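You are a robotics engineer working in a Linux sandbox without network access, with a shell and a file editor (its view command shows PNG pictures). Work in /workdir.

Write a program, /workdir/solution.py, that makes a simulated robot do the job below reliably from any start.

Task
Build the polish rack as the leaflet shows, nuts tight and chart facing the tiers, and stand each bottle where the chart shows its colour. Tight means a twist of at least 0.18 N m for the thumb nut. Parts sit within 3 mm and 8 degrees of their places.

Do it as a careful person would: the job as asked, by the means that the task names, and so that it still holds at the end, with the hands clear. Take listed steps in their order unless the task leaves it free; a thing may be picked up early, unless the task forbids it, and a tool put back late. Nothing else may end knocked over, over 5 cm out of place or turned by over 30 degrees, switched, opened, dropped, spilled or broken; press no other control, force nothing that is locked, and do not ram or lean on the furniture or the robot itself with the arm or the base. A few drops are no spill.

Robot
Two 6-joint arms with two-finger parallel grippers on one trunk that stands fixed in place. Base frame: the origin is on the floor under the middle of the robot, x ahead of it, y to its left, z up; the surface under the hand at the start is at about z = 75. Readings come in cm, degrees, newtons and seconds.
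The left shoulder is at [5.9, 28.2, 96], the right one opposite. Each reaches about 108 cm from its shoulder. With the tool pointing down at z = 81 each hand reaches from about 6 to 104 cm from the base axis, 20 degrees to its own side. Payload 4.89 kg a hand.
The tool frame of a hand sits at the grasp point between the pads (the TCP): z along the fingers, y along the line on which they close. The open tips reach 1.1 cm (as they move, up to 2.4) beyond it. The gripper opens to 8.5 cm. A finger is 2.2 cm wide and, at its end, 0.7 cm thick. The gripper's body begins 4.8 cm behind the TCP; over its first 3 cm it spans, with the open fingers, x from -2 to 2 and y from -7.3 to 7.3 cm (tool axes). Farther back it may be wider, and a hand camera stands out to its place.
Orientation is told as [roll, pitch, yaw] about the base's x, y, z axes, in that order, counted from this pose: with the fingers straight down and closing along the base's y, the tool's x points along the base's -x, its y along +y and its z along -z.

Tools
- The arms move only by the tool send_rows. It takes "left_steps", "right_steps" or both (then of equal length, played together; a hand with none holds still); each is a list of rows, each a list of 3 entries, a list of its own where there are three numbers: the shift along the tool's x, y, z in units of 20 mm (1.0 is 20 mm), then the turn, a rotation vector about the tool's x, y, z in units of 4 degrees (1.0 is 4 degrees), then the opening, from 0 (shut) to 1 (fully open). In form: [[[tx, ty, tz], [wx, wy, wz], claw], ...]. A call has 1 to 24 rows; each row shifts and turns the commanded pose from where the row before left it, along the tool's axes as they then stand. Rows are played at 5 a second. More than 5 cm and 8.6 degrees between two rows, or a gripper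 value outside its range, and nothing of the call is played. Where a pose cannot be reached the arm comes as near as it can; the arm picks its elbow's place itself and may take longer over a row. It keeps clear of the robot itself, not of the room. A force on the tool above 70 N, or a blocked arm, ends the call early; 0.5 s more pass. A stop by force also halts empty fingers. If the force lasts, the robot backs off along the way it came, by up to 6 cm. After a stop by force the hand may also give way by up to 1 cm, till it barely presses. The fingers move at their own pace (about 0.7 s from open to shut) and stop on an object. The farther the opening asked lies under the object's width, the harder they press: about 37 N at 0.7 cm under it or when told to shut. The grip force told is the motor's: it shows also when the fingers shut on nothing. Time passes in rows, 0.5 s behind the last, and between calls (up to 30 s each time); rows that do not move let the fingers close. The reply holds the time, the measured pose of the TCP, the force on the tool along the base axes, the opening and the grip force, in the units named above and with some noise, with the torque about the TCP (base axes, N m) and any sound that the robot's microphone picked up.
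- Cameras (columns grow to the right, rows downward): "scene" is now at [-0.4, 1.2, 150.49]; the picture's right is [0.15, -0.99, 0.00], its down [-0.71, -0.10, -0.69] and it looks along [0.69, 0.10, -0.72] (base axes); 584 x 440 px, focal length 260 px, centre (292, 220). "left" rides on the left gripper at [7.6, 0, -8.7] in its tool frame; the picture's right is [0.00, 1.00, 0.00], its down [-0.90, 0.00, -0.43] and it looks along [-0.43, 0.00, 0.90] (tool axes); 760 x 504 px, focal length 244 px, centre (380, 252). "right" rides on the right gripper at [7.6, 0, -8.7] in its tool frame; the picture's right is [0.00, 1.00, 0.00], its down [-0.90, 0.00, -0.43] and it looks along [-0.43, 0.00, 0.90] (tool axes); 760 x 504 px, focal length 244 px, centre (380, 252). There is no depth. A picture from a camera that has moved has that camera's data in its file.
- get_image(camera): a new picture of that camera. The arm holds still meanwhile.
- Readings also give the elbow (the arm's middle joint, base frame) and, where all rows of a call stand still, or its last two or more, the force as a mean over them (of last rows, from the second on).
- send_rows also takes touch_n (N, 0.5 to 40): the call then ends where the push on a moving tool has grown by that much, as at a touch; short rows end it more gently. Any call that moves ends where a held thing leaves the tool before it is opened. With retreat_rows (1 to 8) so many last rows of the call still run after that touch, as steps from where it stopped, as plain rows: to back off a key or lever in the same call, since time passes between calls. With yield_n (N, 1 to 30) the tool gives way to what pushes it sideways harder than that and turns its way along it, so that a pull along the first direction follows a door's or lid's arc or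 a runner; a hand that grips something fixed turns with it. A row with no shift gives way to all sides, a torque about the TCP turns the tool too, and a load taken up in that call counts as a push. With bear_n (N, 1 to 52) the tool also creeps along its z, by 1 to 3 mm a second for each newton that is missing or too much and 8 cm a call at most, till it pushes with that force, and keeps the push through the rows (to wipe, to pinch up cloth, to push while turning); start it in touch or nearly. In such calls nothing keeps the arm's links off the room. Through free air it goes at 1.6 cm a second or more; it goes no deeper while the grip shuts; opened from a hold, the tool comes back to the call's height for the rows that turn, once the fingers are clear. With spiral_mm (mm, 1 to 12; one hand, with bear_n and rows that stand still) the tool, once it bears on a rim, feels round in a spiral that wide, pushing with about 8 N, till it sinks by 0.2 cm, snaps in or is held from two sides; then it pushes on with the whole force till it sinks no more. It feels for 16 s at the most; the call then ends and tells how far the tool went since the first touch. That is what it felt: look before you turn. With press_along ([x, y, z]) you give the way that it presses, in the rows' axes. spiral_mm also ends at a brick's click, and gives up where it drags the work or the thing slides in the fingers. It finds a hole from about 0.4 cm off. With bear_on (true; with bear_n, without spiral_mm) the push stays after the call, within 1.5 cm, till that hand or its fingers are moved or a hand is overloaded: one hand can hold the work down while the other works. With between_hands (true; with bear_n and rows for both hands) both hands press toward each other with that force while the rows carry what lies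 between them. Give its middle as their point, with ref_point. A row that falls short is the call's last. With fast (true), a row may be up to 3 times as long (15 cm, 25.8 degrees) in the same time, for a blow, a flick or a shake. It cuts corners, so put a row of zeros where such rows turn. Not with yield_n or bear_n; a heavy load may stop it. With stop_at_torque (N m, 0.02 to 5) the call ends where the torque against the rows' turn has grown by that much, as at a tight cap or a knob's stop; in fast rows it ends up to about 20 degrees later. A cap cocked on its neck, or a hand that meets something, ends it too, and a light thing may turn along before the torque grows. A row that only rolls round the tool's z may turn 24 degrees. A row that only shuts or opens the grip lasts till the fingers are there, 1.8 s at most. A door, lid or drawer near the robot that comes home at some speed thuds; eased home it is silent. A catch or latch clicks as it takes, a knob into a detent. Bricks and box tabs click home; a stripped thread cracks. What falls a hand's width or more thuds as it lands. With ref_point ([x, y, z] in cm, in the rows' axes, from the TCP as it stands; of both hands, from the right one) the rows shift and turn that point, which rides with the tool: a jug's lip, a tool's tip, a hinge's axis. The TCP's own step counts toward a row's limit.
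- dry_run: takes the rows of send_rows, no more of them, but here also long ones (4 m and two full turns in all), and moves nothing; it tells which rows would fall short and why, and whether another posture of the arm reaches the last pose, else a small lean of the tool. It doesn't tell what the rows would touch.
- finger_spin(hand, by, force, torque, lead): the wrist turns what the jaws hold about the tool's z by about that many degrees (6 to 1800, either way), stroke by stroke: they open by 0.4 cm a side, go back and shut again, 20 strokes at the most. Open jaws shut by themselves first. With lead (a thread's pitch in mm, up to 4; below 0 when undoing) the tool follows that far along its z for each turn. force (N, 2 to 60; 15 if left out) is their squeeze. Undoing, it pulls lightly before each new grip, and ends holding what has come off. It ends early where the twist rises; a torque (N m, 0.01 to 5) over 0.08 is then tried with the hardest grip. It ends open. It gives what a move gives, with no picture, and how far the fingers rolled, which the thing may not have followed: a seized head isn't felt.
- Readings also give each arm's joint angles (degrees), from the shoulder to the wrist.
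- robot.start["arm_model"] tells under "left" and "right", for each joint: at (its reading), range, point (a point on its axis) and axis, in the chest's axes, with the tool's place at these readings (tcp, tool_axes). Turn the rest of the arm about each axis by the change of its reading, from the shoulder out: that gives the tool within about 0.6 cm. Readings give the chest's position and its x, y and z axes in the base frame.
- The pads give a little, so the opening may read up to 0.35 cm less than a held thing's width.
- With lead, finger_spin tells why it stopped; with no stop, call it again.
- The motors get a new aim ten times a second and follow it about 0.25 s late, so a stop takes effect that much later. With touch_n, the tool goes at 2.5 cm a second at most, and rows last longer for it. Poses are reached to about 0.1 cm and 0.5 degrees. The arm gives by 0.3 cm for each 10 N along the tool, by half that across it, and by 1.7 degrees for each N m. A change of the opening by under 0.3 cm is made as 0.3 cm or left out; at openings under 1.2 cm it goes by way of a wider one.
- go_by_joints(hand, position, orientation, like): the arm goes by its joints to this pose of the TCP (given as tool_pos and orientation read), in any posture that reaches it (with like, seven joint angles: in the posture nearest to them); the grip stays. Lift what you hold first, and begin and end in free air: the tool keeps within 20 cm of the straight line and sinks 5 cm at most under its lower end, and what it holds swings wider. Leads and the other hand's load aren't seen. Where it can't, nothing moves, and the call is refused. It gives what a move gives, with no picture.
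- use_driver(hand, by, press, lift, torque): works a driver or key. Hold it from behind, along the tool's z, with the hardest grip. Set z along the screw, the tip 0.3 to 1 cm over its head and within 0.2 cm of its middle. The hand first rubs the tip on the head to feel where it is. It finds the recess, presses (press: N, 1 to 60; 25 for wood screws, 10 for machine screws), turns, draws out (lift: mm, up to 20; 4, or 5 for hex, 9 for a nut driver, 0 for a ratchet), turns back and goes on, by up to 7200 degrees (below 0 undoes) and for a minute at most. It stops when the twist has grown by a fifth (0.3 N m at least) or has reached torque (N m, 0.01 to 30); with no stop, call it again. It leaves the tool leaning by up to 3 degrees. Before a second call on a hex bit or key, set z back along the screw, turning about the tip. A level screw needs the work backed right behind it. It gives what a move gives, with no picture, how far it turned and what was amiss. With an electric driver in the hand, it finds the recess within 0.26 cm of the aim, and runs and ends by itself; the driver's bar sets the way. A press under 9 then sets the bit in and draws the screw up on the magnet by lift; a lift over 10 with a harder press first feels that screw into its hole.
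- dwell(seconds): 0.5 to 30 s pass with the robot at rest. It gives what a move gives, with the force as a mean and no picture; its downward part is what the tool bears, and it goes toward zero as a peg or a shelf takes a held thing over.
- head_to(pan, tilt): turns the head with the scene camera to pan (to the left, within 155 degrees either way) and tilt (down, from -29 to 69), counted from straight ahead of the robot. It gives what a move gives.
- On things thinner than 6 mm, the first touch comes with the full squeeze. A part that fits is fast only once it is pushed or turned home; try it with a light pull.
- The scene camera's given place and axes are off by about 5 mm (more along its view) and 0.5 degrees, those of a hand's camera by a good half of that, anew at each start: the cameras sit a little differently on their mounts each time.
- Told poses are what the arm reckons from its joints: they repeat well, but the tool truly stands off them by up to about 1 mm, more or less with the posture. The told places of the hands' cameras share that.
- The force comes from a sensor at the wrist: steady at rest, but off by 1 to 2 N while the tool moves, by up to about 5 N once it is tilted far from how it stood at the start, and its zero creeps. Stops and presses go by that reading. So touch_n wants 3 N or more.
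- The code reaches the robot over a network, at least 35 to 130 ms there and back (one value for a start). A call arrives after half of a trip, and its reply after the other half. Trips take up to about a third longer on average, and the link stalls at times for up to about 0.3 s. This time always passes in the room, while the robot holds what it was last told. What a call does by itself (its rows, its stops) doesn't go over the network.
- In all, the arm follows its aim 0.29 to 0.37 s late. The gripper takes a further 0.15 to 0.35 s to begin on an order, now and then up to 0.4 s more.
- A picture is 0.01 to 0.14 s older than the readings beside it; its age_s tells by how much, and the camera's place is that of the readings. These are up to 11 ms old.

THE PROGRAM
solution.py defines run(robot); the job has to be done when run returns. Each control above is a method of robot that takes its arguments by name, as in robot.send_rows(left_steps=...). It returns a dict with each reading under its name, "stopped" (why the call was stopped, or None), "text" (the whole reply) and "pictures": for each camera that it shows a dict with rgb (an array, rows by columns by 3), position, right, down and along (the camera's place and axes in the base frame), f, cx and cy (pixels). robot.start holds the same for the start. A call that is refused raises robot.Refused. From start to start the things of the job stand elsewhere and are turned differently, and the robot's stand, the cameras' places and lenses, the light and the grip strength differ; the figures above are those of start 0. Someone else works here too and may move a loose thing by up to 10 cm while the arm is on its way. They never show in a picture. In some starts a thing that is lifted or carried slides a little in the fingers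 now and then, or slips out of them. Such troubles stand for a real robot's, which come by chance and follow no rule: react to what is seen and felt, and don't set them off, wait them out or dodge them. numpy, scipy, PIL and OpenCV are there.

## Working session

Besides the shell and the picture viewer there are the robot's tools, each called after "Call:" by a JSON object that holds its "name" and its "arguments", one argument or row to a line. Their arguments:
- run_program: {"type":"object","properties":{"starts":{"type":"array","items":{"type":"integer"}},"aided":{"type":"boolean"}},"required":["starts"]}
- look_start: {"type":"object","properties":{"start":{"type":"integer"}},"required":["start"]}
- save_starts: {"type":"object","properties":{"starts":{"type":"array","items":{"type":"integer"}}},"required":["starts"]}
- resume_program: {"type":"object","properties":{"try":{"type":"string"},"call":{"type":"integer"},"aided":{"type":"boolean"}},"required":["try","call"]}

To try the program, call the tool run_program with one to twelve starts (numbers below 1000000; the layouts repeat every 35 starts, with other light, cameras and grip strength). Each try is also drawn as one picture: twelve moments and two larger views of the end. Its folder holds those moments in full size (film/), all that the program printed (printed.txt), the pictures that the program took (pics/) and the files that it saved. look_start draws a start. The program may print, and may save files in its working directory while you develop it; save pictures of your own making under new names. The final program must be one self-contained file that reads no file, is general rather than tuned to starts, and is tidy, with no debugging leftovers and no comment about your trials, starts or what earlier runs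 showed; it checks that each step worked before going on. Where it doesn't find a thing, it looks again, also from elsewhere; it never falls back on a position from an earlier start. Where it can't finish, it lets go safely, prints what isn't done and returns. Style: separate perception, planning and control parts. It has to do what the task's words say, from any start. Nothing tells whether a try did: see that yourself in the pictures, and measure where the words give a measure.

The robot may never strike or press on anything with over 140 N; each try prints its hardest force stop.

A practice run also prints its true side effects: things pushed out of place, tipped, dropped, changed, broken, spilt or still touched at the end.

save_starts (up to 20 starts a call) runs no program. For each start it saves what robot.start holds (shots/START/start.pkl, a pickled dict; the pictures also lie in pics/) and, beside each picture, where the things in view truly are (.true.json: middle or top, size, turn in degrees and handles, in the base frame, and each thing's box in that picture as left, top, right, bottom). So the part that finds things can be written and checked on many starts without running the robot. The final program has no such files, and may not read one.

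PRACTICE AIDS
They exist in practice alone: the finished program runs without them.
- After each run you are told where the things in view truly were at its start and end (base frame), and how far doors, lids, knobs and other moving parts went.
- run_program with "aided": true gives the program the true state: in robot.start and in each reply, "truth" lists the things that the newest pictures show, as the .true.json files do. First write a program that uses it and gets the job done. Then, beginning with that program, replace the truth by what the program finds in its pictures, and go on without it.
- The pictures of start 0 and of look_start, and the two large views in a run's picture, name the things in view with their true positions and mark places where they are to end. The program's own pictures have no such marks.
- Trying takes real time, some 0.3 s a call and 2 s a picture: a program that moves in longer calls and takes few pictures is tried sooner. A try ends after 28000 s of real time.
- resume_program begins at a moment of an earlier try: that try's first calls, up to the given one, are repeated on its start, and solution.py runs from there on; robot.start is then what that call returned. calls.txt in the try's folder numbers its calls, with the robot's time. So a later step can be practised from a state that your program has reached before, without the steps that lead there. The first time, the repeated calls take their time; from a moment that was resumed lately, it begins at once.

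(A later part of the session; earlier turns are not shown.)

```bash
cd /workdir && cat dev/p7_job.py
```

```text
# =============================================================================
# The job
# =============================================================================

@dataclass(eq=False)
class Step:
    """A part to be built in, with its seat in the base's axes."""
    name: str
    shape: Shape
    seat: np.ndarray
    colour: str = ""
    is_pushed_home: bool = False


def is_seated(item, seat):
    turned = angle_between(item.pose[:3, 2], seat[:3, 2])
    if item.shape not in ROUND:
        turned = min(turn_between(item.pose, pose) for pose in like_poses(item.shape, seat))
    return distance(item.pose, seat) < 0.3 and turned < 6


def leaflet_steps(colours):
    """The leaflet's steps in their order; the colours are the chart's, in rows from the bottom."""
    tier_places = [np.array([x, 0, z + 0.1]) for x, z in zip(PEG_XS, STEP_HEIGHTS)]
    chart_place = np.array([STUD_X, 0, STEP_HEIGHTS[-1] + 0.1])
    ends = {"right": -HALF_SPAN, "left": HALF_SPAN}
    steps = [Step(f"{end} side", SIDE, shift(0, y, 0.05)) for end, y in ends.items()]
    steps += [Step(f"{row} tier", TIER, shift(*place)) for row, place in zip(("bottom", "middle", "top"), tier_places)]
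    steps += [Step("chart", CHART, shift(*chart_place))]
    steps += [Step(f"{end} nut", NUT, shift(*chart_place + (0, y, BAR_HEIGHT))) for end, y in reversed(ends.items())]
    steps += [Step(f"{colour} bottle", BOTTLE, shift(*place + (0, y, TIER_HEIGHT - SOCKET_DEPTH)), colour)
              for place, row in zip(tier_places[::-1], colours[::-1]) for y, colour in zip(SOCKET_YS[::-1], row[::-1])]
    return steps


class Job:
    """Surveys the table, works through the leaflet and checks the result."""

    ATTEMPTS = 12
    GAPS = (0.2, -0.3)
    WORK_CENTRE = (62.0, 4.0)
    TABLE_TOP = Area((72, 4), 24, 62)
    # Lookouts are (x, y, height, yaw) about a centre, for the left arm; the right arm's are their mirror images.
    FIRST_LOOKOUTS = [[(2, 24, 33, 0)], [(14, 22, 34, 0), (-6, 30, 33, -60)], [(4, 46, 36, 0), (-10, 22, 36, 0)]]
    SURVEY_LOOKOUTS = [(0, 8, 27, 90), (0, 4, 27, -90), (0, 22, 27, -90), (0, 40, 29, -90), (2, 36, 29, 0), (-4, 20, 27, 0)]
    NEAR_LOOKOUTS = [[(0, -9, 25, 0), (0, 9, 25, 0), (11, 0, 25, 0)],
                     [(-8, 0, 27, -80), (6, -8, 24, 70), (-8, 12, 27, 0)]]
    OVERLOOK_Z = TABLE_Z + 22
    PARKING = (-16, 56, 38, 0)
    WIDE_LOOKOUTS = [(-8, 12, 34, 0), (-8, 34, 34, 0), (-8, 56, 34, 0), (14, 56, 34, 0), (14, 34, 34, 0), (14, 10, 36, 0)]

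    def __init__(self, robot):
        self.link = Link(robot)
        self.left, self.right = self.arms = Arm(self.link, "left"), Arm(self.link, "right")
        self.scene = Scene()
        self.steps = []
        self.tried = []
        self.last_loss = np.array(self.WORK_CENTRE)
        self.is_stock_known = False

    # ---- looking

    def look_from(self, arm, poses, opening=None):
        """The views from those of the poses that the arm can get to."""
        obstacles, views = self.scene.without(arm.load and arm.load.item), []
        for pose in poses:
            pose = lifted_clear(pose, arm.opening, obstacles, arm.load_points, gap=3.0)
            if arm.route_to(pose, obstacles, opening):
                arm.travel(pose, obstacles, opening)
                views.append(arm.look())
                if arm.load:
                    views[-1].hide(arm.load.item.points)
        return views

    def look_around(self, arm, centre, places):
        return self.look_from(arm, lookouts(centre, places, arm.side))

    def survey(self):
        """Finds the base, tunes the cameras on it, finds all other things and reads the chart."""
        scene = self.scene
        views = [arm.view_of(self.link.readings["pictures"][arm.side]) for arm in self.arms]
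        for places in self.FIRST_LOOKOUTS:
            views += [view for arm in self.arms for view in self.look_around(arm, self.WORK_CENTRE, places)]
            balance_colours(views, self.TABLE_TOP.samples(TABLE_Z))
            scene.items = find_parts(BASE, RESTS[BASE], 1, views, Area(self.WORK_CENTRE, 26, 34), [])
            if scene.items:
                break
        else:
            raise Setback("the base is not to be found")
        for arm in self.arms:
            self.clear_for(arm)
            views += self.look_around(arm, scene.base.place, self.SURVEY_LOOKOUTS)
        area = Area(scene.base.place, 26, 54)
        balance_colours(views, Area(scene.base.place, 6, 6, step=0.1).samples(scene.base.place[2]), BASE_TONE)
        for shapes in ((TIER, CHART), (TIER, CHART, SIDE, BOTTLE, NUT)):
            for arm in self.arms:
                calibrate(arm.mount, views, scene.base, scene.without(scene.base))
            for item in scene.items:
                refine(item, views, scene.items)
            scene.find_lacking(views, area, shapes)
        scene.items += filter(None, [find_tray(scene.of_shape(shape), views) for shape in (TIER, BOTTLE)])
        scene.items += holders_of(scene.of_shape(SIDE))
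        scene.items += find_leaflet([view for view in views if view.mount is self.right.mount])
        self.face_rack()
        self.steps = leaflet_steps(self.chart_colours(views))

    def face_rack(self):
        """The base fits either way round; the tiers are to face the robot, or else the bottles."""
        base = self.scene.base
        if base.pose[:3, 0] @ heading(45) < 0:
            base.pose = base.pose @ turn(Z, 180)
        base.seat = np.eye(4)

    def chart_colours(self, views):
        for reach in (7, 12, 4):
            chart, = self.locate(CHART)
            colours = read_chart(chart, views, self.scene.items)
            if colours:
                return colours
            yaws = yaw_of(chart.pose) + np.array([0, 180])
            views = self.look_from(self.arm_near(chart.place), [tool_pose(chart.place + 20 * Z - reach * heading(yaw), yaw) for yaw in yaws])
            refine(chart, views, self.scene.items)
            face_print(chart, views, self.scene.items)
        raise Setback("the chart cannot be read")

    def search(self, centre, is_found, arm=None):
        """Looks around the centre and then over the whole table, till the views show what is sought."""
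        views = [view for each in self.arms if each.aim[2, 3] < self.OVERLOOK_Z - 1
                 for view in self.look_from(each, [raised(each.aim, self.OVERLOOK_Z - each.aim[2, 3])])]
        arm = arm or self.arm_near(centre)
        for places in self.NEAR_LOOKOUTS:
            views += self.look_around(arm, centre, places)
            if views and is_found(views, Area(centre, 16, 16)):
                return True
        if views and is_found(views, Area(centre, 28, 28)):
            return True
        centre = self.scene.base.place
        for arm in [arm] if arm.load else self.arms:
            self.clear_for(arm)
            views += self.look_around(arm, centre, self.WIDE_LOOKOUTS)
        return is_found(views, Area(centre, 34, 70))

    def take_stock(self):
        """Finds whatever has been lost, so that no hand runs into it."""
        if not self.is_stock_known and not self.scene.is_complete:
            self.search(self.last_loss, self.scene.update)
        self.is_stock_known = True

    def locate(self, shape, colour=""):
        """The loose parts of a kind: first any on the base, then those that lie on top of others or near the rack."""
        def is_found(views, area):
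            scene.update(views, area)
            return bool(scene.loose(shape, colour))

        def rank(item):
            return distance(item.pose, scene.base.pose) - 10 * item.middle[2] - 1000 * (item in scene.on_base())

        scene = self.scene
        if not scene.loose(shape, colour) and not self.search(self.last_loss, is_found):
            raise Unfinished(f"the {Item(shape, np.eye(4), colour)} is not to be found")
        return sorted(scene.loose(shape, colour), key=rank)

    def find_rack(self, arm):
        if not self.search(self.scene.base.place, self.scene.find_rack, arm):
            raise Unfinished("the rack is not to be found")

    def lose(self, item):
        self.scene.items.remove(item)
        self.last_loss = item.middle
        self.is_stock_known = False

    # ---- sharing the room between the arms

    def park(self, arm):
        rest, = lookouts(self.WORK_CENTRE, [self.PARKING], arm.side)
        if distance(arm.aim, rest) > 2:
            arm.travel(rest, self.scene.items)

    def clear_for(self, arm):
        self.park(self.right if arm is self.left else self.left)

    def arms_by_nearness(self, place):
        return self.arms if place[1] > self.scene.base.place[1] else self.arms[::-1]

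    def arm_near(self, place):
        arm = self.arms_by_nearness(place)[0]
        self.clear_for(arm)
        return arm

    # ---- moving one part

    def plan(self, item, goals, limits):
        """An arm and a transfer that bring the item to one of the goals; None if there is none."""
        for arm in self.arms_by_nearness(item.middle):
            transfer = plan_transfer(arm, item, goals, self.scene.without(item), limits, self.tried)
            if transfer:
                return arm, transfer
        return None

    def pick(self, arm, item, transfer):
        """Looks at the item from close by and takes it; at the first tries, with all the checks."""
        scene, grasp, wary = self.scene, transfer.grasp, len(self.tried) < 2
        item.pose = transfer.start
        self.tried.append(grasp)
        self.clear_for(arm)
        views = self.look_from(arm, [item.pose @ grasp.tool @ shift(-2, 4, -12)], grasp.opening)
        near = lifted_clear(item.pose @ grasp.tool @ shift(z=-STANDOFF), grasp.opening, scene.items)
        arm.travel(near, scene.items, grasp.opening)
        views.append(arm.look())
        if not scene.confirm(item, views) or turn_between(item.pose, transfer.start) > 25:
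            self.lose(item)
            raise Setback(f"the {item} is not where it was")
        if wary:
            self.check_neighbours(item, views)
        tool = item.pose @ grasp.tool
        arm.travel(backed_off(tool, arm.aim[2, 3] - tool[2, 3]), scene.items)
        try:
            arm.take(item, grasp)
        except Setback:
            if not arm.load:
                self.lose(item)
            raise
        if wary:
            self.check_lift(arm)

    def check_neighbours(self, item, views):
        """Makes sure that the things near the item are in their places."""
        moved = [other for other in self.scene.unseen(views) if distance(other.pose, item.pose) < 20]
        for other in moved:
            self.lose(other)
        if moved:
            raise Setback(f"the {moved[0]} is not where it was")

    def check_lift(self, arm):
        """Looks whether the load has come up with the hand; if it has stayed behind, it is put back."""
        item, origin = arm.load.item, arm.load.origin
        seen = Item(item.shape, item.pose)
        fit_held(seen, arm.look(), self.scene.without(item))
        if item.middle[2] - seen.middle[2] > 0.9:
            arm.sink(LIFT + 0.2)
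            arm.let_go()
            item.pose = origin
            raise Setback(f"the {item} has slid in the fingers")

    def measure_load(self, arm, view):
        """Finds how the load sits in the fingers; returns whether the view shows that."""
        load = arm.load
        load.item.pose = view.tool @ load.first_hold
        fit_held(load.item, view, self.scene.items)
        is_seen = load.item.support >= 0.25
        if is_seen:
            load.hold = inverse(view.tool) @ load.item.pose
        load.item.pose = view.tool @ load.hold
        return is_seen

    def hover(self, arm, pose, entry):
        """Holds the load over a pose and returns the view from there."""
        obstacles = self.scene.without(arm.load.item)
        tool = raised(pose, max(HOVER, entry + 2.3)) @ inverse(arm.load.hold)
        arm.travel(lifted_clear(tool, arm.opening, obstacles, arm.load_points, gap=0.2), obstacles)
        return arm.look()

    def line_up(self, arm, seat):
        """Measures the load and the rack from just over the seat; returns where the seat then is."""
        scene, item = self.scene, arm.load.item
        for _ in range(3):
            before = scene.base.pose @ seat
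            view = self.hover(arm, before, JOINTS[item.shape].entry)
            if not self.measure_load(arm, view):
                raise Setback(f"the {item} does not sit in the fingers as it should")
            if not scene.track_rack([view]):
                self.find_rack(arm)
            elif distance(before, scene.base.pose @ seat) < 0.8:
                goal = scene.base.pose @ seat
                if stance_gap([goal @ inverse(arm.load.hold)], arm.opening, scene.without(item)) < -0.2:
                    raise Setback(f"the {item} has slid too far in the fingers")
                return goal
        raise Setback("the rack is not where it was")

    def fit_in(self, arm, seat):
        """Puts the held part into its seat and lets go."""
        item = arm.load.item
        joint = JOINTS[item.shape]
        for spiral in joint.spirals:
            goal = self.line_up(arm, seat)
            if not arm.insert(goal, joint, spiral):
                view = arm.look()
                is_seen = self.measure_load(arm, view) and self.scene.track_rack([view])
                if not is_seen or not is_seated(item, self.scene.base.pose @ seat):
                    arm.rise(joint.entry + 1.5, spacing=0.7)
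                    continue
            arm.let_go()
            return
        raise Setback(f"the {item} does not go into its place")

    def screw_on(self, arm, seat):
        """Starts the held nut on its stud, turns it down and tightens it."""
        nut, grasp = arm.load.item, arm.load.grasp
        for _ in range(3):
            goal = self.line_up(arm, seat @ turn(Z, NUT_SWING)) @ turn(Z, -NUT_SWING)
            if arm.start_nut(goal):
                arm.load = None
                arm.screw_down(level_pose(nut.place, yaw_of(goal)), grasp)
                return
            arm.rise(2, spacing=0.7)
        raise Setback("the nut does not go on its stud")

    def screw_further(self, nut, seat):
        """Goes on with a nut that is on its stud already; returns the arm that did it."""
        scene, grasp = self.scene, GRASPS[NUT][0]
        for arm in self.arms_by_nearness(nut.place):
            stance = best_stance(arm, NUT, like_poses(NUT, nut.pose), grasp, scene.without(nut), Limits(swing=NUT_SWING))
            if stance:
                self.clear_for(arm)
                arm.travel(raised(stance.pose @ grasp.tool, STANDOFF), scene.items, grasp.opening)
                if not scene.track_rack([arm.look()]):
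                    self.find_rack(arm)
                    raise Setback("the rack is not where it was")
                middle = level_pose((*(scene.base.pose @ seat)[:2, 3], nut.place[2]), yaw_of(stance.pose))
                arm.move(middle @ grasp.tool, spacing=1.0, touch_n=5)
                arm.screw_down(middle, grasp)
                return arm
        raise Unfinished("the nut is out of reach")

    def put_down(self, arm, pose):
        """Stands the held part on a tray or the table, or a side in its holder, and lets go."""
        item = arm.load.item
        self.measure_load(arm, self.hover(arm, pose, 0.0))
        if item.shape is SIDE and tilt_of(pose) < 10:
            rests = arm.insert(pose, JOINTS[HOLDER], spiral=5)
        else:
            rests = any(arm.lower_to(pose, 0.4, beyond=1.4, touch=touch) and arm.height_over(pose) < 0.7 for touch in (4, 7))
        if not rests:
            arm.rise(3)
            raise Setback(f"the {item} does not come to rest where it should")
        arm.let_go()
        item.pose = pose

    def spare_places(self, item, rest=UPRIGHT):
        """Free places on the trays, the nearest tray first; for a side, the free holders."""
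        scene, others = self.scene, self.scene.without(item)
        if item.shape is SIDE:
            return [holder.pose @ turn(Z, yaw) for holder in scene.of_shape(HOLDER) for yaw in (0, 180)
                    if all(distance(holder.pose, other.pose) > 2 for other in others if other.shape is SIDE)]
        trays = sorted(scene.of_shape(TRAY), key=lambda tray: distance(tray.pose, item.pose))
        return [spot for tray in trays for spot in free_spots(item.shape, rest, tray, others)]

    def set_aside(self, item, spots, gap):
        """Puts the item on one of the spots; returns whether there is a way to do so."""
        planned = self.plan(item, spots, Limits(gap))
        if planned:
            arm, transfer = planned
            self.pick(arm, item, transfer)
            self.put_down(arm, transfer.goal)
            self.tried.clear()
        return bool(planned)

    def hand_on(self, item, spots, goals, limits):
        """Puts the item on a spot from which it can be brought to one of the goals; returns whether there is a way."""
        obstacles, onward = self.scene.without(item), replace(limits, gap=0.4)
        if not self.plan(item, spots, Limits(limits.gap)):
            return False
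        return any(self.set_aside(item, [spot], limits.gap) for spot in spots
                   if any(plan_transfer(arm, Item(item.shape, spot), goals, obstacles, onward) for arm in self.arms))

    def turn_halfway(self, item, spots, gap):
        """Puts a fallen part down so that it can then be stood on one of the spots; returns whether there is a way."""
        halfway = [spot for turned in HALFWAY[item.shape] for spot in self.spare_places(item, at_rest(item.shape, turned))]
        return tilt_of(item.pose) > 30 and self.hand_on(item, halfway, spots, Limits(gap))

    def move_away(self, item, gap, away_from):
        """Stands a part on a free spot clear of another, or gets it halfway there; returns whether there is a way."""
        spots = [spot for spot in self.spare_places(item) if gap_to(away_from, Item(item.shape, spot).points) > 5]
        return self.set_aside(item, spots, gap) or self.turn_halfway(item, spots, gap)

    def make_room(self, item, gap):
        """Moves a bottle or a fallen part that crowds the item; returns whether there is one that can be moved."""
        gaps = {other: gap_to(other, item.points) for other in self.scene.without(item, *self.scene.built)
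                if other.shape is BOTTLE or other.shape in FALLS and is_fallen(other)}
        return any(self.move_away(other, gap, item) for other in sorted(gaps, key=gaps.get) if gaps[other] < 5)

    def prepare(self, item, goal, limits):
        """Does something toward an item that cannot be brought to its goal as it lies; returns whether there is a way."""
        spots = self.spare_places(item)
        return (self.hand_on(item, spots, [goal], limits) or self.turn_halfway(item, spots, limits.gap)
                or self.make_room(item, limits.gap))

    def build_in(self, arm, item, transfer, step):
        """Takes the item and builds it in."""
        seat = inverse(self.scene.base.pose) @ transfer.goal
        self.pick(arm, item, transfer)
        if step.shape is NUT:
            self.screw_on(arm, seat)
        else:
            self.fit_in(arm, seat)
            step.is_pushed_home = True
        self.check_built(arm, item, step)

    def attempt(self, step):
        """One go at a step; it may end with no more than having made room or having stood the part up."""
        self.take_stock()
        scene, items = self.scene, self.locate(step.shape, step.colour)
        goal = scene.base.pose @ step.seat
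        for item in items:
            if step.shape is NUT and distance(item.pose, goal) < NUT_ON_STUD - 0.3:
                return self.check_built(self.screw_further(item, step.seat), item, step)
            if is_seated(item, goal) and (step.is_pushed_home or step.shape is BOTTLE):
                return scene.build_in(item, step.seat)
        in_the_way = [other for other in scene.on_base() if other is not items[0]]
        if any(self.move_away(other, gap, scene.base) for other in in_the_way for gap in self.GAPS):
            return None
        for gap, item in itertools.product(self.GAPS, items):
            limits = Limits(gap, lean=40 if step.shape is CHART else 30, swing=NUT_SWING * (step.shape is NUT))
            planned = not is_fallen(item) and self.plan(item, [goal], limits)
            if planned:
                return self.build_in(planned[0], item, planned[1], step)
            if self.prepare(item, goal, limits):
                return None
        self.lose(items[0])
        raise Setback(f"there is no way to take the {items[0]}")

    def check_built(self, arm, item, step):
        """Looks whether the item that the arm has let go of sits in its seat."""
        scene = self.scene
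        item.pose = scene.base.pose @ step.seat
        views = [arm.look()]
        scene.track_rack(views)
        item.pose = scene.base.pose @ step.seat
        if (sighting(item, views[0], scene.items, leeway=0.27) or 0) < 0.45:
            views += self.look_around(arm, item.place, self.NEAR_LOOKOUTS[0])
            scene.track_rack(views)
            if not scene.confirm(item, views):
                self.lose(item)
                raise Setback(f"the {item} has not stayed in its place")
            if not is_seated(item, scene.base.pose @ step.seat):
                raise Setback(f"the {item} does not sit in its place")
        scene.build_in(item, step.seat)

    def put_back(self, arm):
        """Puts the load down where it came from or on a free spot; failing that, it is lowered till it rests."""
        item, origin, obstacles = arm.load.item, arm.load.origin, self.scene.without(arm.load.item)
        stances = (best_stance(arm, item.shape, like_poses(item.shape, spot), arm.load.grasp, obstacles, Limits())
                   for spot in self.spare_places(item))
        spots = [stance.pose for stance in itertools.islice(filter(None, stances), 2)]
        for spot in spots + [origin] if tilt_of(origin) > 3 else [origin] + spots:
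            with contextlib.suppress(Setback):
                if arm.holds:
                    self.put_down(arm, spot)
        with contextlib.suppress(Setback):
            if arm.holds:
                arm.sink(lowest_z(item) - TABLE_Z)

    def recover(self):
        """Leaves the hands empty after a setback."""
        for arm in self.arms:
            if arm.holds:
                self.put_back(arm)
            if arm.load:
                self.lose(arm.load.item)
                arm.let_go(rise=3)

    # ---- the whole

    def open_steps(self):
        return [step for step in self.steps if not any(item.seat is step.seat for item in self.scene.items)]

    def carry_out(self, step):
        self.tried.clear()
        for _ in range(self.ATTEMPTS):
            try:
                self.attempt(step)
            except Setback as setback:
                print(f"{step.name}: {setback}")
                self.recover()
            if step not in self.open_steps():
                return
        if step.shape is not BOTTLE:
            raise Unfinished(f"the {step.name} could not be put in its place")

    def inspect(self):
        """Looks at the finished rack from its front; what does not show in its seat counts as not built in."""
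        scene = self.scene
        base, arm = scene.base, self.arm_near(scene.base.place)
        views = self.look_from(arm, [base.pose @ shift(-3, y, 28) @ POINTING_DOWN for y in (-7, 7)])
        if not scene.track_rack(views):
            self.find_rack(arm)
        for item in scene.unseen(views, built=True):
            self.lose(item)

    def work(self):
        self.survey()
        for _ in range(3):
            for step in self.open_steps():
                self.carry_out(step)
            self.inspect()
            if not self.open_steps():
                return

    def withdraw(self):
        self.recover()
        for arm in self.arms:
            self.park(arm)


def run(robot):
    job = Job(robot)
    for stage in (job.work, job.withdraw):
        try:
            stage()
        except (Setback, Unfinished) as reason:
            print(f"Stopped: {reason}.")
    left_open = [step.name for step in job.open_steps()] if job.steps else ["the whole job"]
    print("Not done: " + ", ".join(left_open) if left_open else "The rack is built and all bottles stand in their places.")
```

```bash
cd /workdir && cat dev/elog.py dev/tape.py dev/e11.py tools_run.py tools_edit.py; cat tmp/fk.sh tmp/fk2.sh; ls runs/022_start175
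```

```text
# ---- development only: logging
def _wrap(cls, name, before=None, after=None):
    import time as _t
    holder = globals() if cls is None else None
    f = holder[name] if cls is None else getattr(cls, name)
    def g(*a, **k):
        if before:
            try: m = before(*a, **k); m and note(f'>{name}', m)
            except Exception as e: note('logerr', name, repr(e))
        t0 = _t.process_time()
        try: r = f(*a, **k)
        except (Setback, Unfinished) as e:
            if not getattr(e, 'logged', 0): note(f'!!{name}', e); e.logged = 1
            raise
        if after:
            try: m = after(r, *a, **k); dt = _t.process_time() - t0; m and note(f' {name}', m, f'cpu{dt:.0f}' if dt > 2 else '')
            except Exception as e: note('logerr', name, repr(e))
        return r
    if cls is None: holder[name] = g
    else: setattr(cls, name, g)
def _F(a): return f"F{a.reading('ft_force').round(1).tolist()} M{a.reading('ft_torque').round(2).tolist()} o{a.opening:.2f}"
def _plan(r, job, item, goals, gap):
    if not r: return f'{item} NO PLAN gap {gap} goals {len(goals)}'
    a, T = r; o = []
    for p in (T.start, T.goal):
        tool = p @ T.grasp.tool; y, l = yaw_and_lean(tool)
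        o.append(f'yaw {y:.0f} lean {np.degrees(np.linalg.norm(l)):.0f} gap {stance_gap([tool], T.grasp.opening, job.scene.without(item)):.1f}')
    return f'{show(item)} {"ASIDE " if len(goals) > 1 else ""}{a.side} c={T.grasp.cost:.1f} w={T.grasp.width:.1f} {o}'
def _dump(job):
    import pickle
    _dump.n = getattr(_dump, 'n', [])
    _dump.n.append(dict(call=note.count(), items=[(i.shape.name, i.pose, i.colour, i.seat) for i in job.scene.items],
                        mounts=[(a.mount.error, a.mount.table_tone) for a in job.arms], steps=[(s.name, s.shape.name, s.seat, s.colour) for s in job.steps]))
    pickle.dump(_dump.n, open('states.pkl', 'wb'))
_wrap(Job, 'survey', after=lambda r, j: '\n    '.join([str([sp(a.mount.error) for a in j.arms]), *map(show, j.scene.items)]))
_wrap(Job, 'attempt', before=lambda j, s, *a, **k: (_dump(j), f'===== {s.name}')[1])
_wrap(Job, 'plan', after=_plan)
_wrap(Job, 'search', before=lambda j, c, *a, **k: str(np.round(c, 1)), after=lambda r, *a, **k: str(r))
_wrap(Job, 'lose', before=lambda j, i: show(i))
_wrap(Job, 'recover', before=lambda j: '.')
_wrap(Job, 'inspect', before=lambda j: (_dump(j), '.')[1], after=lambda r, j: str([s.name for s in j.open_steps()]))
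_wrap(Job, 'measure_load', after=lambda r, j, a, v: f'slip {sp(a.load.grasp.tool @ a.load.hold)} s={a.load.item.support:.2f} {_F(a)}')
_wrap(Arm, 'take', after=lambda r, a, i, g: _F(a))
_wrap(Job, 'check_lift')
_wrap(Job, 'check_neighbours')
_wrap(Job, 'pick')
_wrap(Job, 'put_down', before=lambda j, a, p: str(p[:3, 3].round(1)))
_wrap(None, 'fit_held', before=lambda i, v, k: (setattr(i, 'was', i.pose), None)[1], after=lambda r, i, v, k: sys._getframe(2).f_code.co_name == 'check_lift' and f'{sp(inverse(i.was) @ i.pose)} s={i.support:.2f}')
_wrap(Arm, 'lower_to', after=lambda r, a, p, *x, **k: f'{r} h={a.height_over(p):.2f} {_F(a)}')
_wrap(Arm, 'press_down', after=lambda r, a, *x, **k: f'{x} {k} z={a.load.item.place[2]:.2f} {_F(a)}')
_wrap(Arm, 'insert', after=lambda r, a, s, *x: f'{r} off {sp(inverse(s) @ a.load.item.pose)}')
_wrap(Arm, 'start_nut', after=lambda r, a, s: f'{r} off {sp(inverse(s) @ a.load.item.pose)}')
_wrap(Arm, 'tighten', after=lambda r, a, *x: f'{r:.3f} z={a.pose[2, 3]:.2f} {_F(a)}')
_wrap(Arm, 'follow', after=lambda r, a, *x, **k: r and f'STOP {r[:70]} {_F(a)}')
_wrap(Scene, 'confirm', before=lambda s, i, v: (setattr(i, 'was', i.pose), None)[1], after=lambda r, s, i, v: f'{r} {show(i)} moved {sp(inverse(i.was) @ i.pose)}')
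_wrap(Scene, 'track_rack', before=lambda s, v: (setattr(s, 'was', s.base.pose), None)[1], after=lambda r, s, v: f'{r} {sp(inverse(s.was) @ s.base.pose)}')
_wrap(Scene, 'update', before=lambda s, v, a: (setattr(s, 'had', list(s.items)), None)[1], after=lambda r, s, *a, **k: f'{r} lacking {[(h.name, s.lacking(h)) for h in (TIER, CHART, SIDE, BOTTLE, NUT) if s.lacking(h)]} new {[show(i) for i in s.items if i not in s.had]}')
_wrap(None, 'sighting', after=lambda r, i, *a, **k: r is not None and (r < 0.45 or sys._getframe(2).f_code.co_name == 'check_built') and f'{i} {r:.2f}')
import sys

import warnings; warnings.filterwarnings('ignore', 'Gimbal')


# ---- development only: record replies for offline replay
_run = run
def run(robot):
    import pickle, traceback
    tape = []
    def strip(reply):
        r = dict(reply)
        r['pictures'] = {c: {k: (v if k != 'rgb' else int(np.asarray(v, np.int64).sum())) for k, v in p.items()} for c, p in reply.get('pictures', {}).items()}
        return r
    class Rec:
        start = robot.start
        Refused = robot.Refused
        def __getattr__(self, name):
            def f(**kw):
                try: r = getattr(robot, name)(**kw)
                except robot.Refused as e:
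                    tape.append((name, kw, str(e))); raise
                tape.append((name, kw, strip(r))); return r
            return f
    tape.append(('start', {}, strip(robot.start)))
    log = open('log.txt', 'w')
    import builtins
    def note(*a):
        t = next((r['time'] for _, _, r in tape[::-1] if isinstance(r, dict) and 'time' in r), 0)
        builtins.print(f'[{len(tape)-1} {t:.0f}s]', *a, file=log, flush=True)
    note.count = lambda: len(tape) - 1
    globals()['note'] = note
    try: _run(Rec())
    except Exception: note(traceback.format_exc()); print(traceback.format_exc()[-600:])
    finally: pickle.dump(tape, open('tape.pkl', 'wb'))
def show(it):
    e=Rotation.from_matrix(it.pose[:3,:3]).as_euler('xyz',degrees=True)
    return f"{it.shape.name}{' '+it.colour if it.colour else ''} {it.place.round(2).tolist()} {e.round(2).tolist()} s={it.support:.2f}"
def sp(T): return (step_between(np.eye(4),T)*[1,1,1,57.3,57.3,57.3]).round(2).tolist()


# ---- development only: parts are let go in mid-carry to practise the recovery
class _Enough(Exception): pass
_drops = {}
_travel = Arm.travel
def _dropping_travel(self, goal, obstacles, opening=None):
    plan = self.load and _drops.pop('now', None)
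    if not plan:
        return _travel(self, goal, obstacles, opening)
    share, axis, angle = plan
    route = self.route_to(goal, obstacles, opening)
    path = (route.up + route.onward)
    path = path[:max(2, int(share * len(path)))]
    load, width = self.load, self.opening
    if angle:
        self.follow(path)
        part = self.aim @ load.hold
        about = shift(*load.item.middle) @ turn(part[:3, :3] @ axis, angle) @ shift(*-load.item.middle)
        pose = lifted_clear(about @ self.aim, 8.0, obstacles, self.load_points, gap=2.0)
        if self.route_to(pose, obstacles): _travel(self, pose, obstacles)
        path = [self.aim] * 3
    self.load = None
    self.follow(path + [path[-1]] * 3, [self.asked_opening] * (len(path) - 2) + [min(width + 1.7, 8.5)] * 5)
    self.load = load
    load.item.pose = self.pose @ load.hold
    note('DROPPED', show(load.item), plan)
    raise Setback(f'the {load.item} has been dropped')
Arm.travel = _dropping_travel
_pick = Job.pick
def _armed_pick(self, arm, item, transfer):
    _pick(self, arm, item, transfer)
    if _drops.get('shape') is item.shape and 'next' in _drops and not is_fallen(item):
        _drops['now'] = _drops.pop('next')
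Job.pick = _armed_pick
def _nut_trial(job, rng):
    scene = job.scene
    _drops.update(shape=NUT, next=(1.0, heading(rng.uniform(0, 360)), rng.uniform(25, 60)))
    nut = scene.loose(NUT)[rng.integers(2)]
    for k in range(7):
        try:
            note('===== nut trial'); _dump(job)
            job.take_stock()
            if 'next' in _drops:
                arm, transfer = job.plan(nut, [nut.pose], Limits())
                job.pick(arm, nut, transfer)
                arm.travel(raised(arm.aim, rng.uniform(6, 14)), scene.without(nut))
            fallen = [n for n in scene.loose(NUT) if is_fallen(n)]
            if not fallen: return
            spots = job.spare_places(fallen[0])
            if not (job.set_aside(fallen[0], spots, 0.2) or job.turn_halfway(fallen[0], spots, 0.2) or job.make_room(fallen[0], 0.2)): return note('NOWAY')
            if not is_fallen(fallen[0]): job.lose(fallen[0])
        except Setback as e:
            print('nut trial', e); job.recover()
def _work(job):
    job.survey(); _dump(job)
    rng = np.random.default_rng(int(abs(job.scene.base.place[1]) * 1000))
    _nut_trial(job, rng)
    steps = [s for s in job.steps if s.shape is not NUT][:9]
    chosen = {steps[rng.integers(2)]: (rng.uniform(0.3, 0.9), X, 0),
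              steps[2 + rng.integers(3)]: (rng.uniform(0.2, 0.6), Y, rng.choice([-1, 1]) * 62) if rng.random() < 0.5 else (rng.uniform(0.4, 1), X, 0),
              steps[5]: (rng.uniform(0.3, 0.9), Y, rng.choice([0, 25, -25])),
              steps[7]: (rng.uniform(0.5, 1), X, 0)}
    for step in steps:
        if step in chosen: _drops.update(shape=step.shape, next=chosen[step])
        job.carry_out(step)
    job.inspect()
    job.steps = steps
Job.work = _work
# offline access to a dev run: R=Run('013_start5'); R.view(call), R.scene(call), R.job(call)
exec(open('/workdir/devlib.py').read())
SH={s.name:s for s in (BASE,SIDE,TIER,CHART,NUT,BOTTLE,*FIXTURES)}
class Run:
    def __init__(s,name):
        s.dir=f'/workdir/runs/{name}'; s.tape=pickle.load(open(s.dir+'/tape.pkl','rb'))
        try: s.states=pickle.load(open(s.dir+'/states.pkl','rb'))
        except FileNotFoundError: s.states=[]
    def state(s,call): return ([x for x in s.states if x['call']<=call] or s.states[:1])[-1]
    def readings(s,call):
        r={}
        for _,_,x in s.tape[:call+1]:
            if isinstance(x,dict): r.update(x)
        return r
    def job(s,call):
        import types
        j=Job(types.SimpleNamespace(start=s.readings(call),Refused=Exception)); st=s.state(call)
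        j.scene.items=[Item(SH[a],p.copy(),c,seat=se) for a,p,c,se in st['items']]
        for a,(e,t) in zip(j.arms,st['mounts']): a.mount.error=e; a.mount.table_tone=t
        return j
    def pics(s): return [i for i,(n,k,r) in enumerate(s.tape) if n=='get_image']
    def view(s,call,job=None):
        from PIL import Image
        job=job or s.job(call); side=s.tape[call][1]['camera']; j=s.job(call); arm=getattr(j,side)
        f=sorted(glob.glob(f'{s.dir}/pics/*.png'),key=lambda f:int(os.path.basename(f).split('_')[0]))[3+s.pics().index(call)]; d=dict(s.tape[call][2]['pictures'][side]); d['rgb']=np.array(Image.open(f).convert('RGB'))
        v=View(d,getattr(job,side).mount,arm.pose,arm.opening); v.side=side; v.call=call; return v
def crop(v,P,half=110,zoom=2):
    c=v.project(np.array([P]))[0][0].astype(int); im=np.clip(v.rgb[...,::-1],0,255).astype(np.uint8)
    im=cv2.copyMakeBorder(im,400,400,400,400,cv2.BORDER_CONSTANT); c=np.clip(c,-200,900)+400
    return cv2.resize(im[c[1]-half:c[1]+half,c[0]-half:c[0]+half],None,fx=zoom,fy=zoom,interpolation=cv2.INTER_CUBIC)
def sheet(ims,cols,name='/workdir/tmp/a.png'):
    h=max(i.shape[0] for i in ims); w=max(i.shape[1] for i in ims); rows=-(-len(ims)//cols); o=np.zeros((rows*h,cols*w,3),np.uint8)
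    for k,i in enumerate(ims): o[k//cols*h:k//cols*h+i.shape[0],k%cols*w:k%cols*w+i.shape[1]]=i
    cv2.imwrite(name,o)
def sp(T): return (step_between(np.eye(4),T)*[1,1,1,57.3,57.3,57.3]).round(2).tolist()
def held_truth(R,c,word='polish'):
    r=R.tape[c][2]; side=R.tape[c][1]['camera']; j=R.job(c); a=getattr(j,side); T=a.pose
    ts=[t for t in r.get('truth',[]) if word in t['name']]
    if not ts: return None
    t=min(ts,key=lambda t:np.linalg.norm(T[:3,3]-t['centre'])); return t,transform(inverse(T),np.array(t['centre'])),a
def replay_job(name):
    """A job whose look_around hands out the recorded views that were taken at the asked places."""
    import types
    from PIL import Image
    R=Run(name); fs=sorted(glob.glob(f'{R.dir}/pics/*.png'),key=lambda f:int(os.path.basename(f).split('_')[0]))
    start=dict(R.tape[0][2]); start['pictures']={c:dict(p,rgb=np.array(Image.open([f for f in fs[:3] if c in os.path.basename(f)][0]).convert('RGB'))) for c,p in start['pictures'].items()}
    j=Job(types.SimpleNamespace(start=start,Refused=Exception)); pool=[]; rd={}
    k=3
    for c,(n,kw,r) in enumerate(R.tape[:90]):
        if isinstance(r,dict): rd.update(r)
        if n=='get_image':
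            side=kw['camera']; a=Arm(Link(types.SimpleNamespace(start=rd)),side); pool.append((side,a.pose,a.opening,dict(r['pictures'][side]),fs[k],c)); k+=1
    j.views=[]
    def look_from(arm,poses,opening=None):
        out=[]
        for p in poses:
            for e in pool:
                if e[0]==arm.side and np.linalg.norm((e[1]-p)[:2,3])<1.5 and turn_between(e[1],p)<5:
                    v=View(dict(e[3],rgb=np.array(Image.open(e[4]).convert('RGB'))),arm.mount,e[1],e[2]); v.side=e[0]; v.call=e[5]; out.append(v); pool.remove(e) if False else None; break
        j.views+=out; return out
    j.look_from=look_from; j.park=lambda a:None; j.R=R
    return j

def sub(path, old, new, count=1):
    p='/workdir/dev/'+path; s=open(p).read()
    assert s.count(old)>=1, (path, old)
    assert count!=1 or s.count(old)==1, (path, old, s.count(old))
    open(p,'w').write(s.replace(old,new))
def between(path, start, end, new):
    p='/workdir/dev/'+path; s=open(p).read()
    assert s.count(start)==1,(path,start,s.count(start))
    a=s.index(start); b=s.index(end,a+1) if end else len(s)
    open(p,'w').write(s[:a]+new+s[b:])
#!/bin/bash
cd /workdir; A=(); B=(); i=0; for n in "$@"; do if (( i++ % 2 )); then B+=($n); else A+=($n); fi; done
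timeout 560 python3 tmp/fake.py ${A[@]} > tmp/a.txt 2>&1 & 
: > tmp/b.txt; [ ${#B[@]} -gt 0 ] && timeout 560 python3 tmp/fake.py ${B[@]} > tmp/b.txt 2>&1; wait
cat tmp/a.txt tmp/b.txt | grep -v '^Not done' | sed 's/The rack is built and all bottles stand in their places./OK/; s/lean /l/g; s/yaw /y/g; s/gap /g/g; s/ bottle//; s/calls.*cpu//; s/robot//; s/layout /L/' | tr -d "'" | cut -c1-200 | awk '{printf "%s%s", (/^L[0-9]/ ? "\n" : " |"), $0}' | sed 's/  */ /g'
#!/bin/bash
cd /workdir; sh=$1; shift; A=(); B=(); i=0; for n in "$@"; do if (( i++ % 2 )); then B+=($n); else A+=($n); fi; done
timeout 560 python3 tmp/fake2.py $sh ${A[@]} > tmp/a.txt 2>&1 & 
timeout 560 python3 tmp/fake2.py $sh ${B[@]} > tmp/b.txt 2>&1; wait
cat tmp/a.txt tmp/b.txt | grep -v '^Not done' | sed 's/The rack is built and all bottles stand in their places./OK/; s/lean /l/g; s/yaw /y/g; s/gap /g/g; s/ bottle//; s/\.0\b//g; s/there is no way to take/NOWAY/; s/Stopped.*/STOP/' | tr -d "'" | cut -c1-160 | awk '{printf "%s%s", (/^S[0-9]/ ? "\n" : " |"), $0}' | sed 's/  */ /g'
calls.txt
film
film.png
log.txt
pics
printed.txt
solution.py
states.pkl
tape.pkl
```

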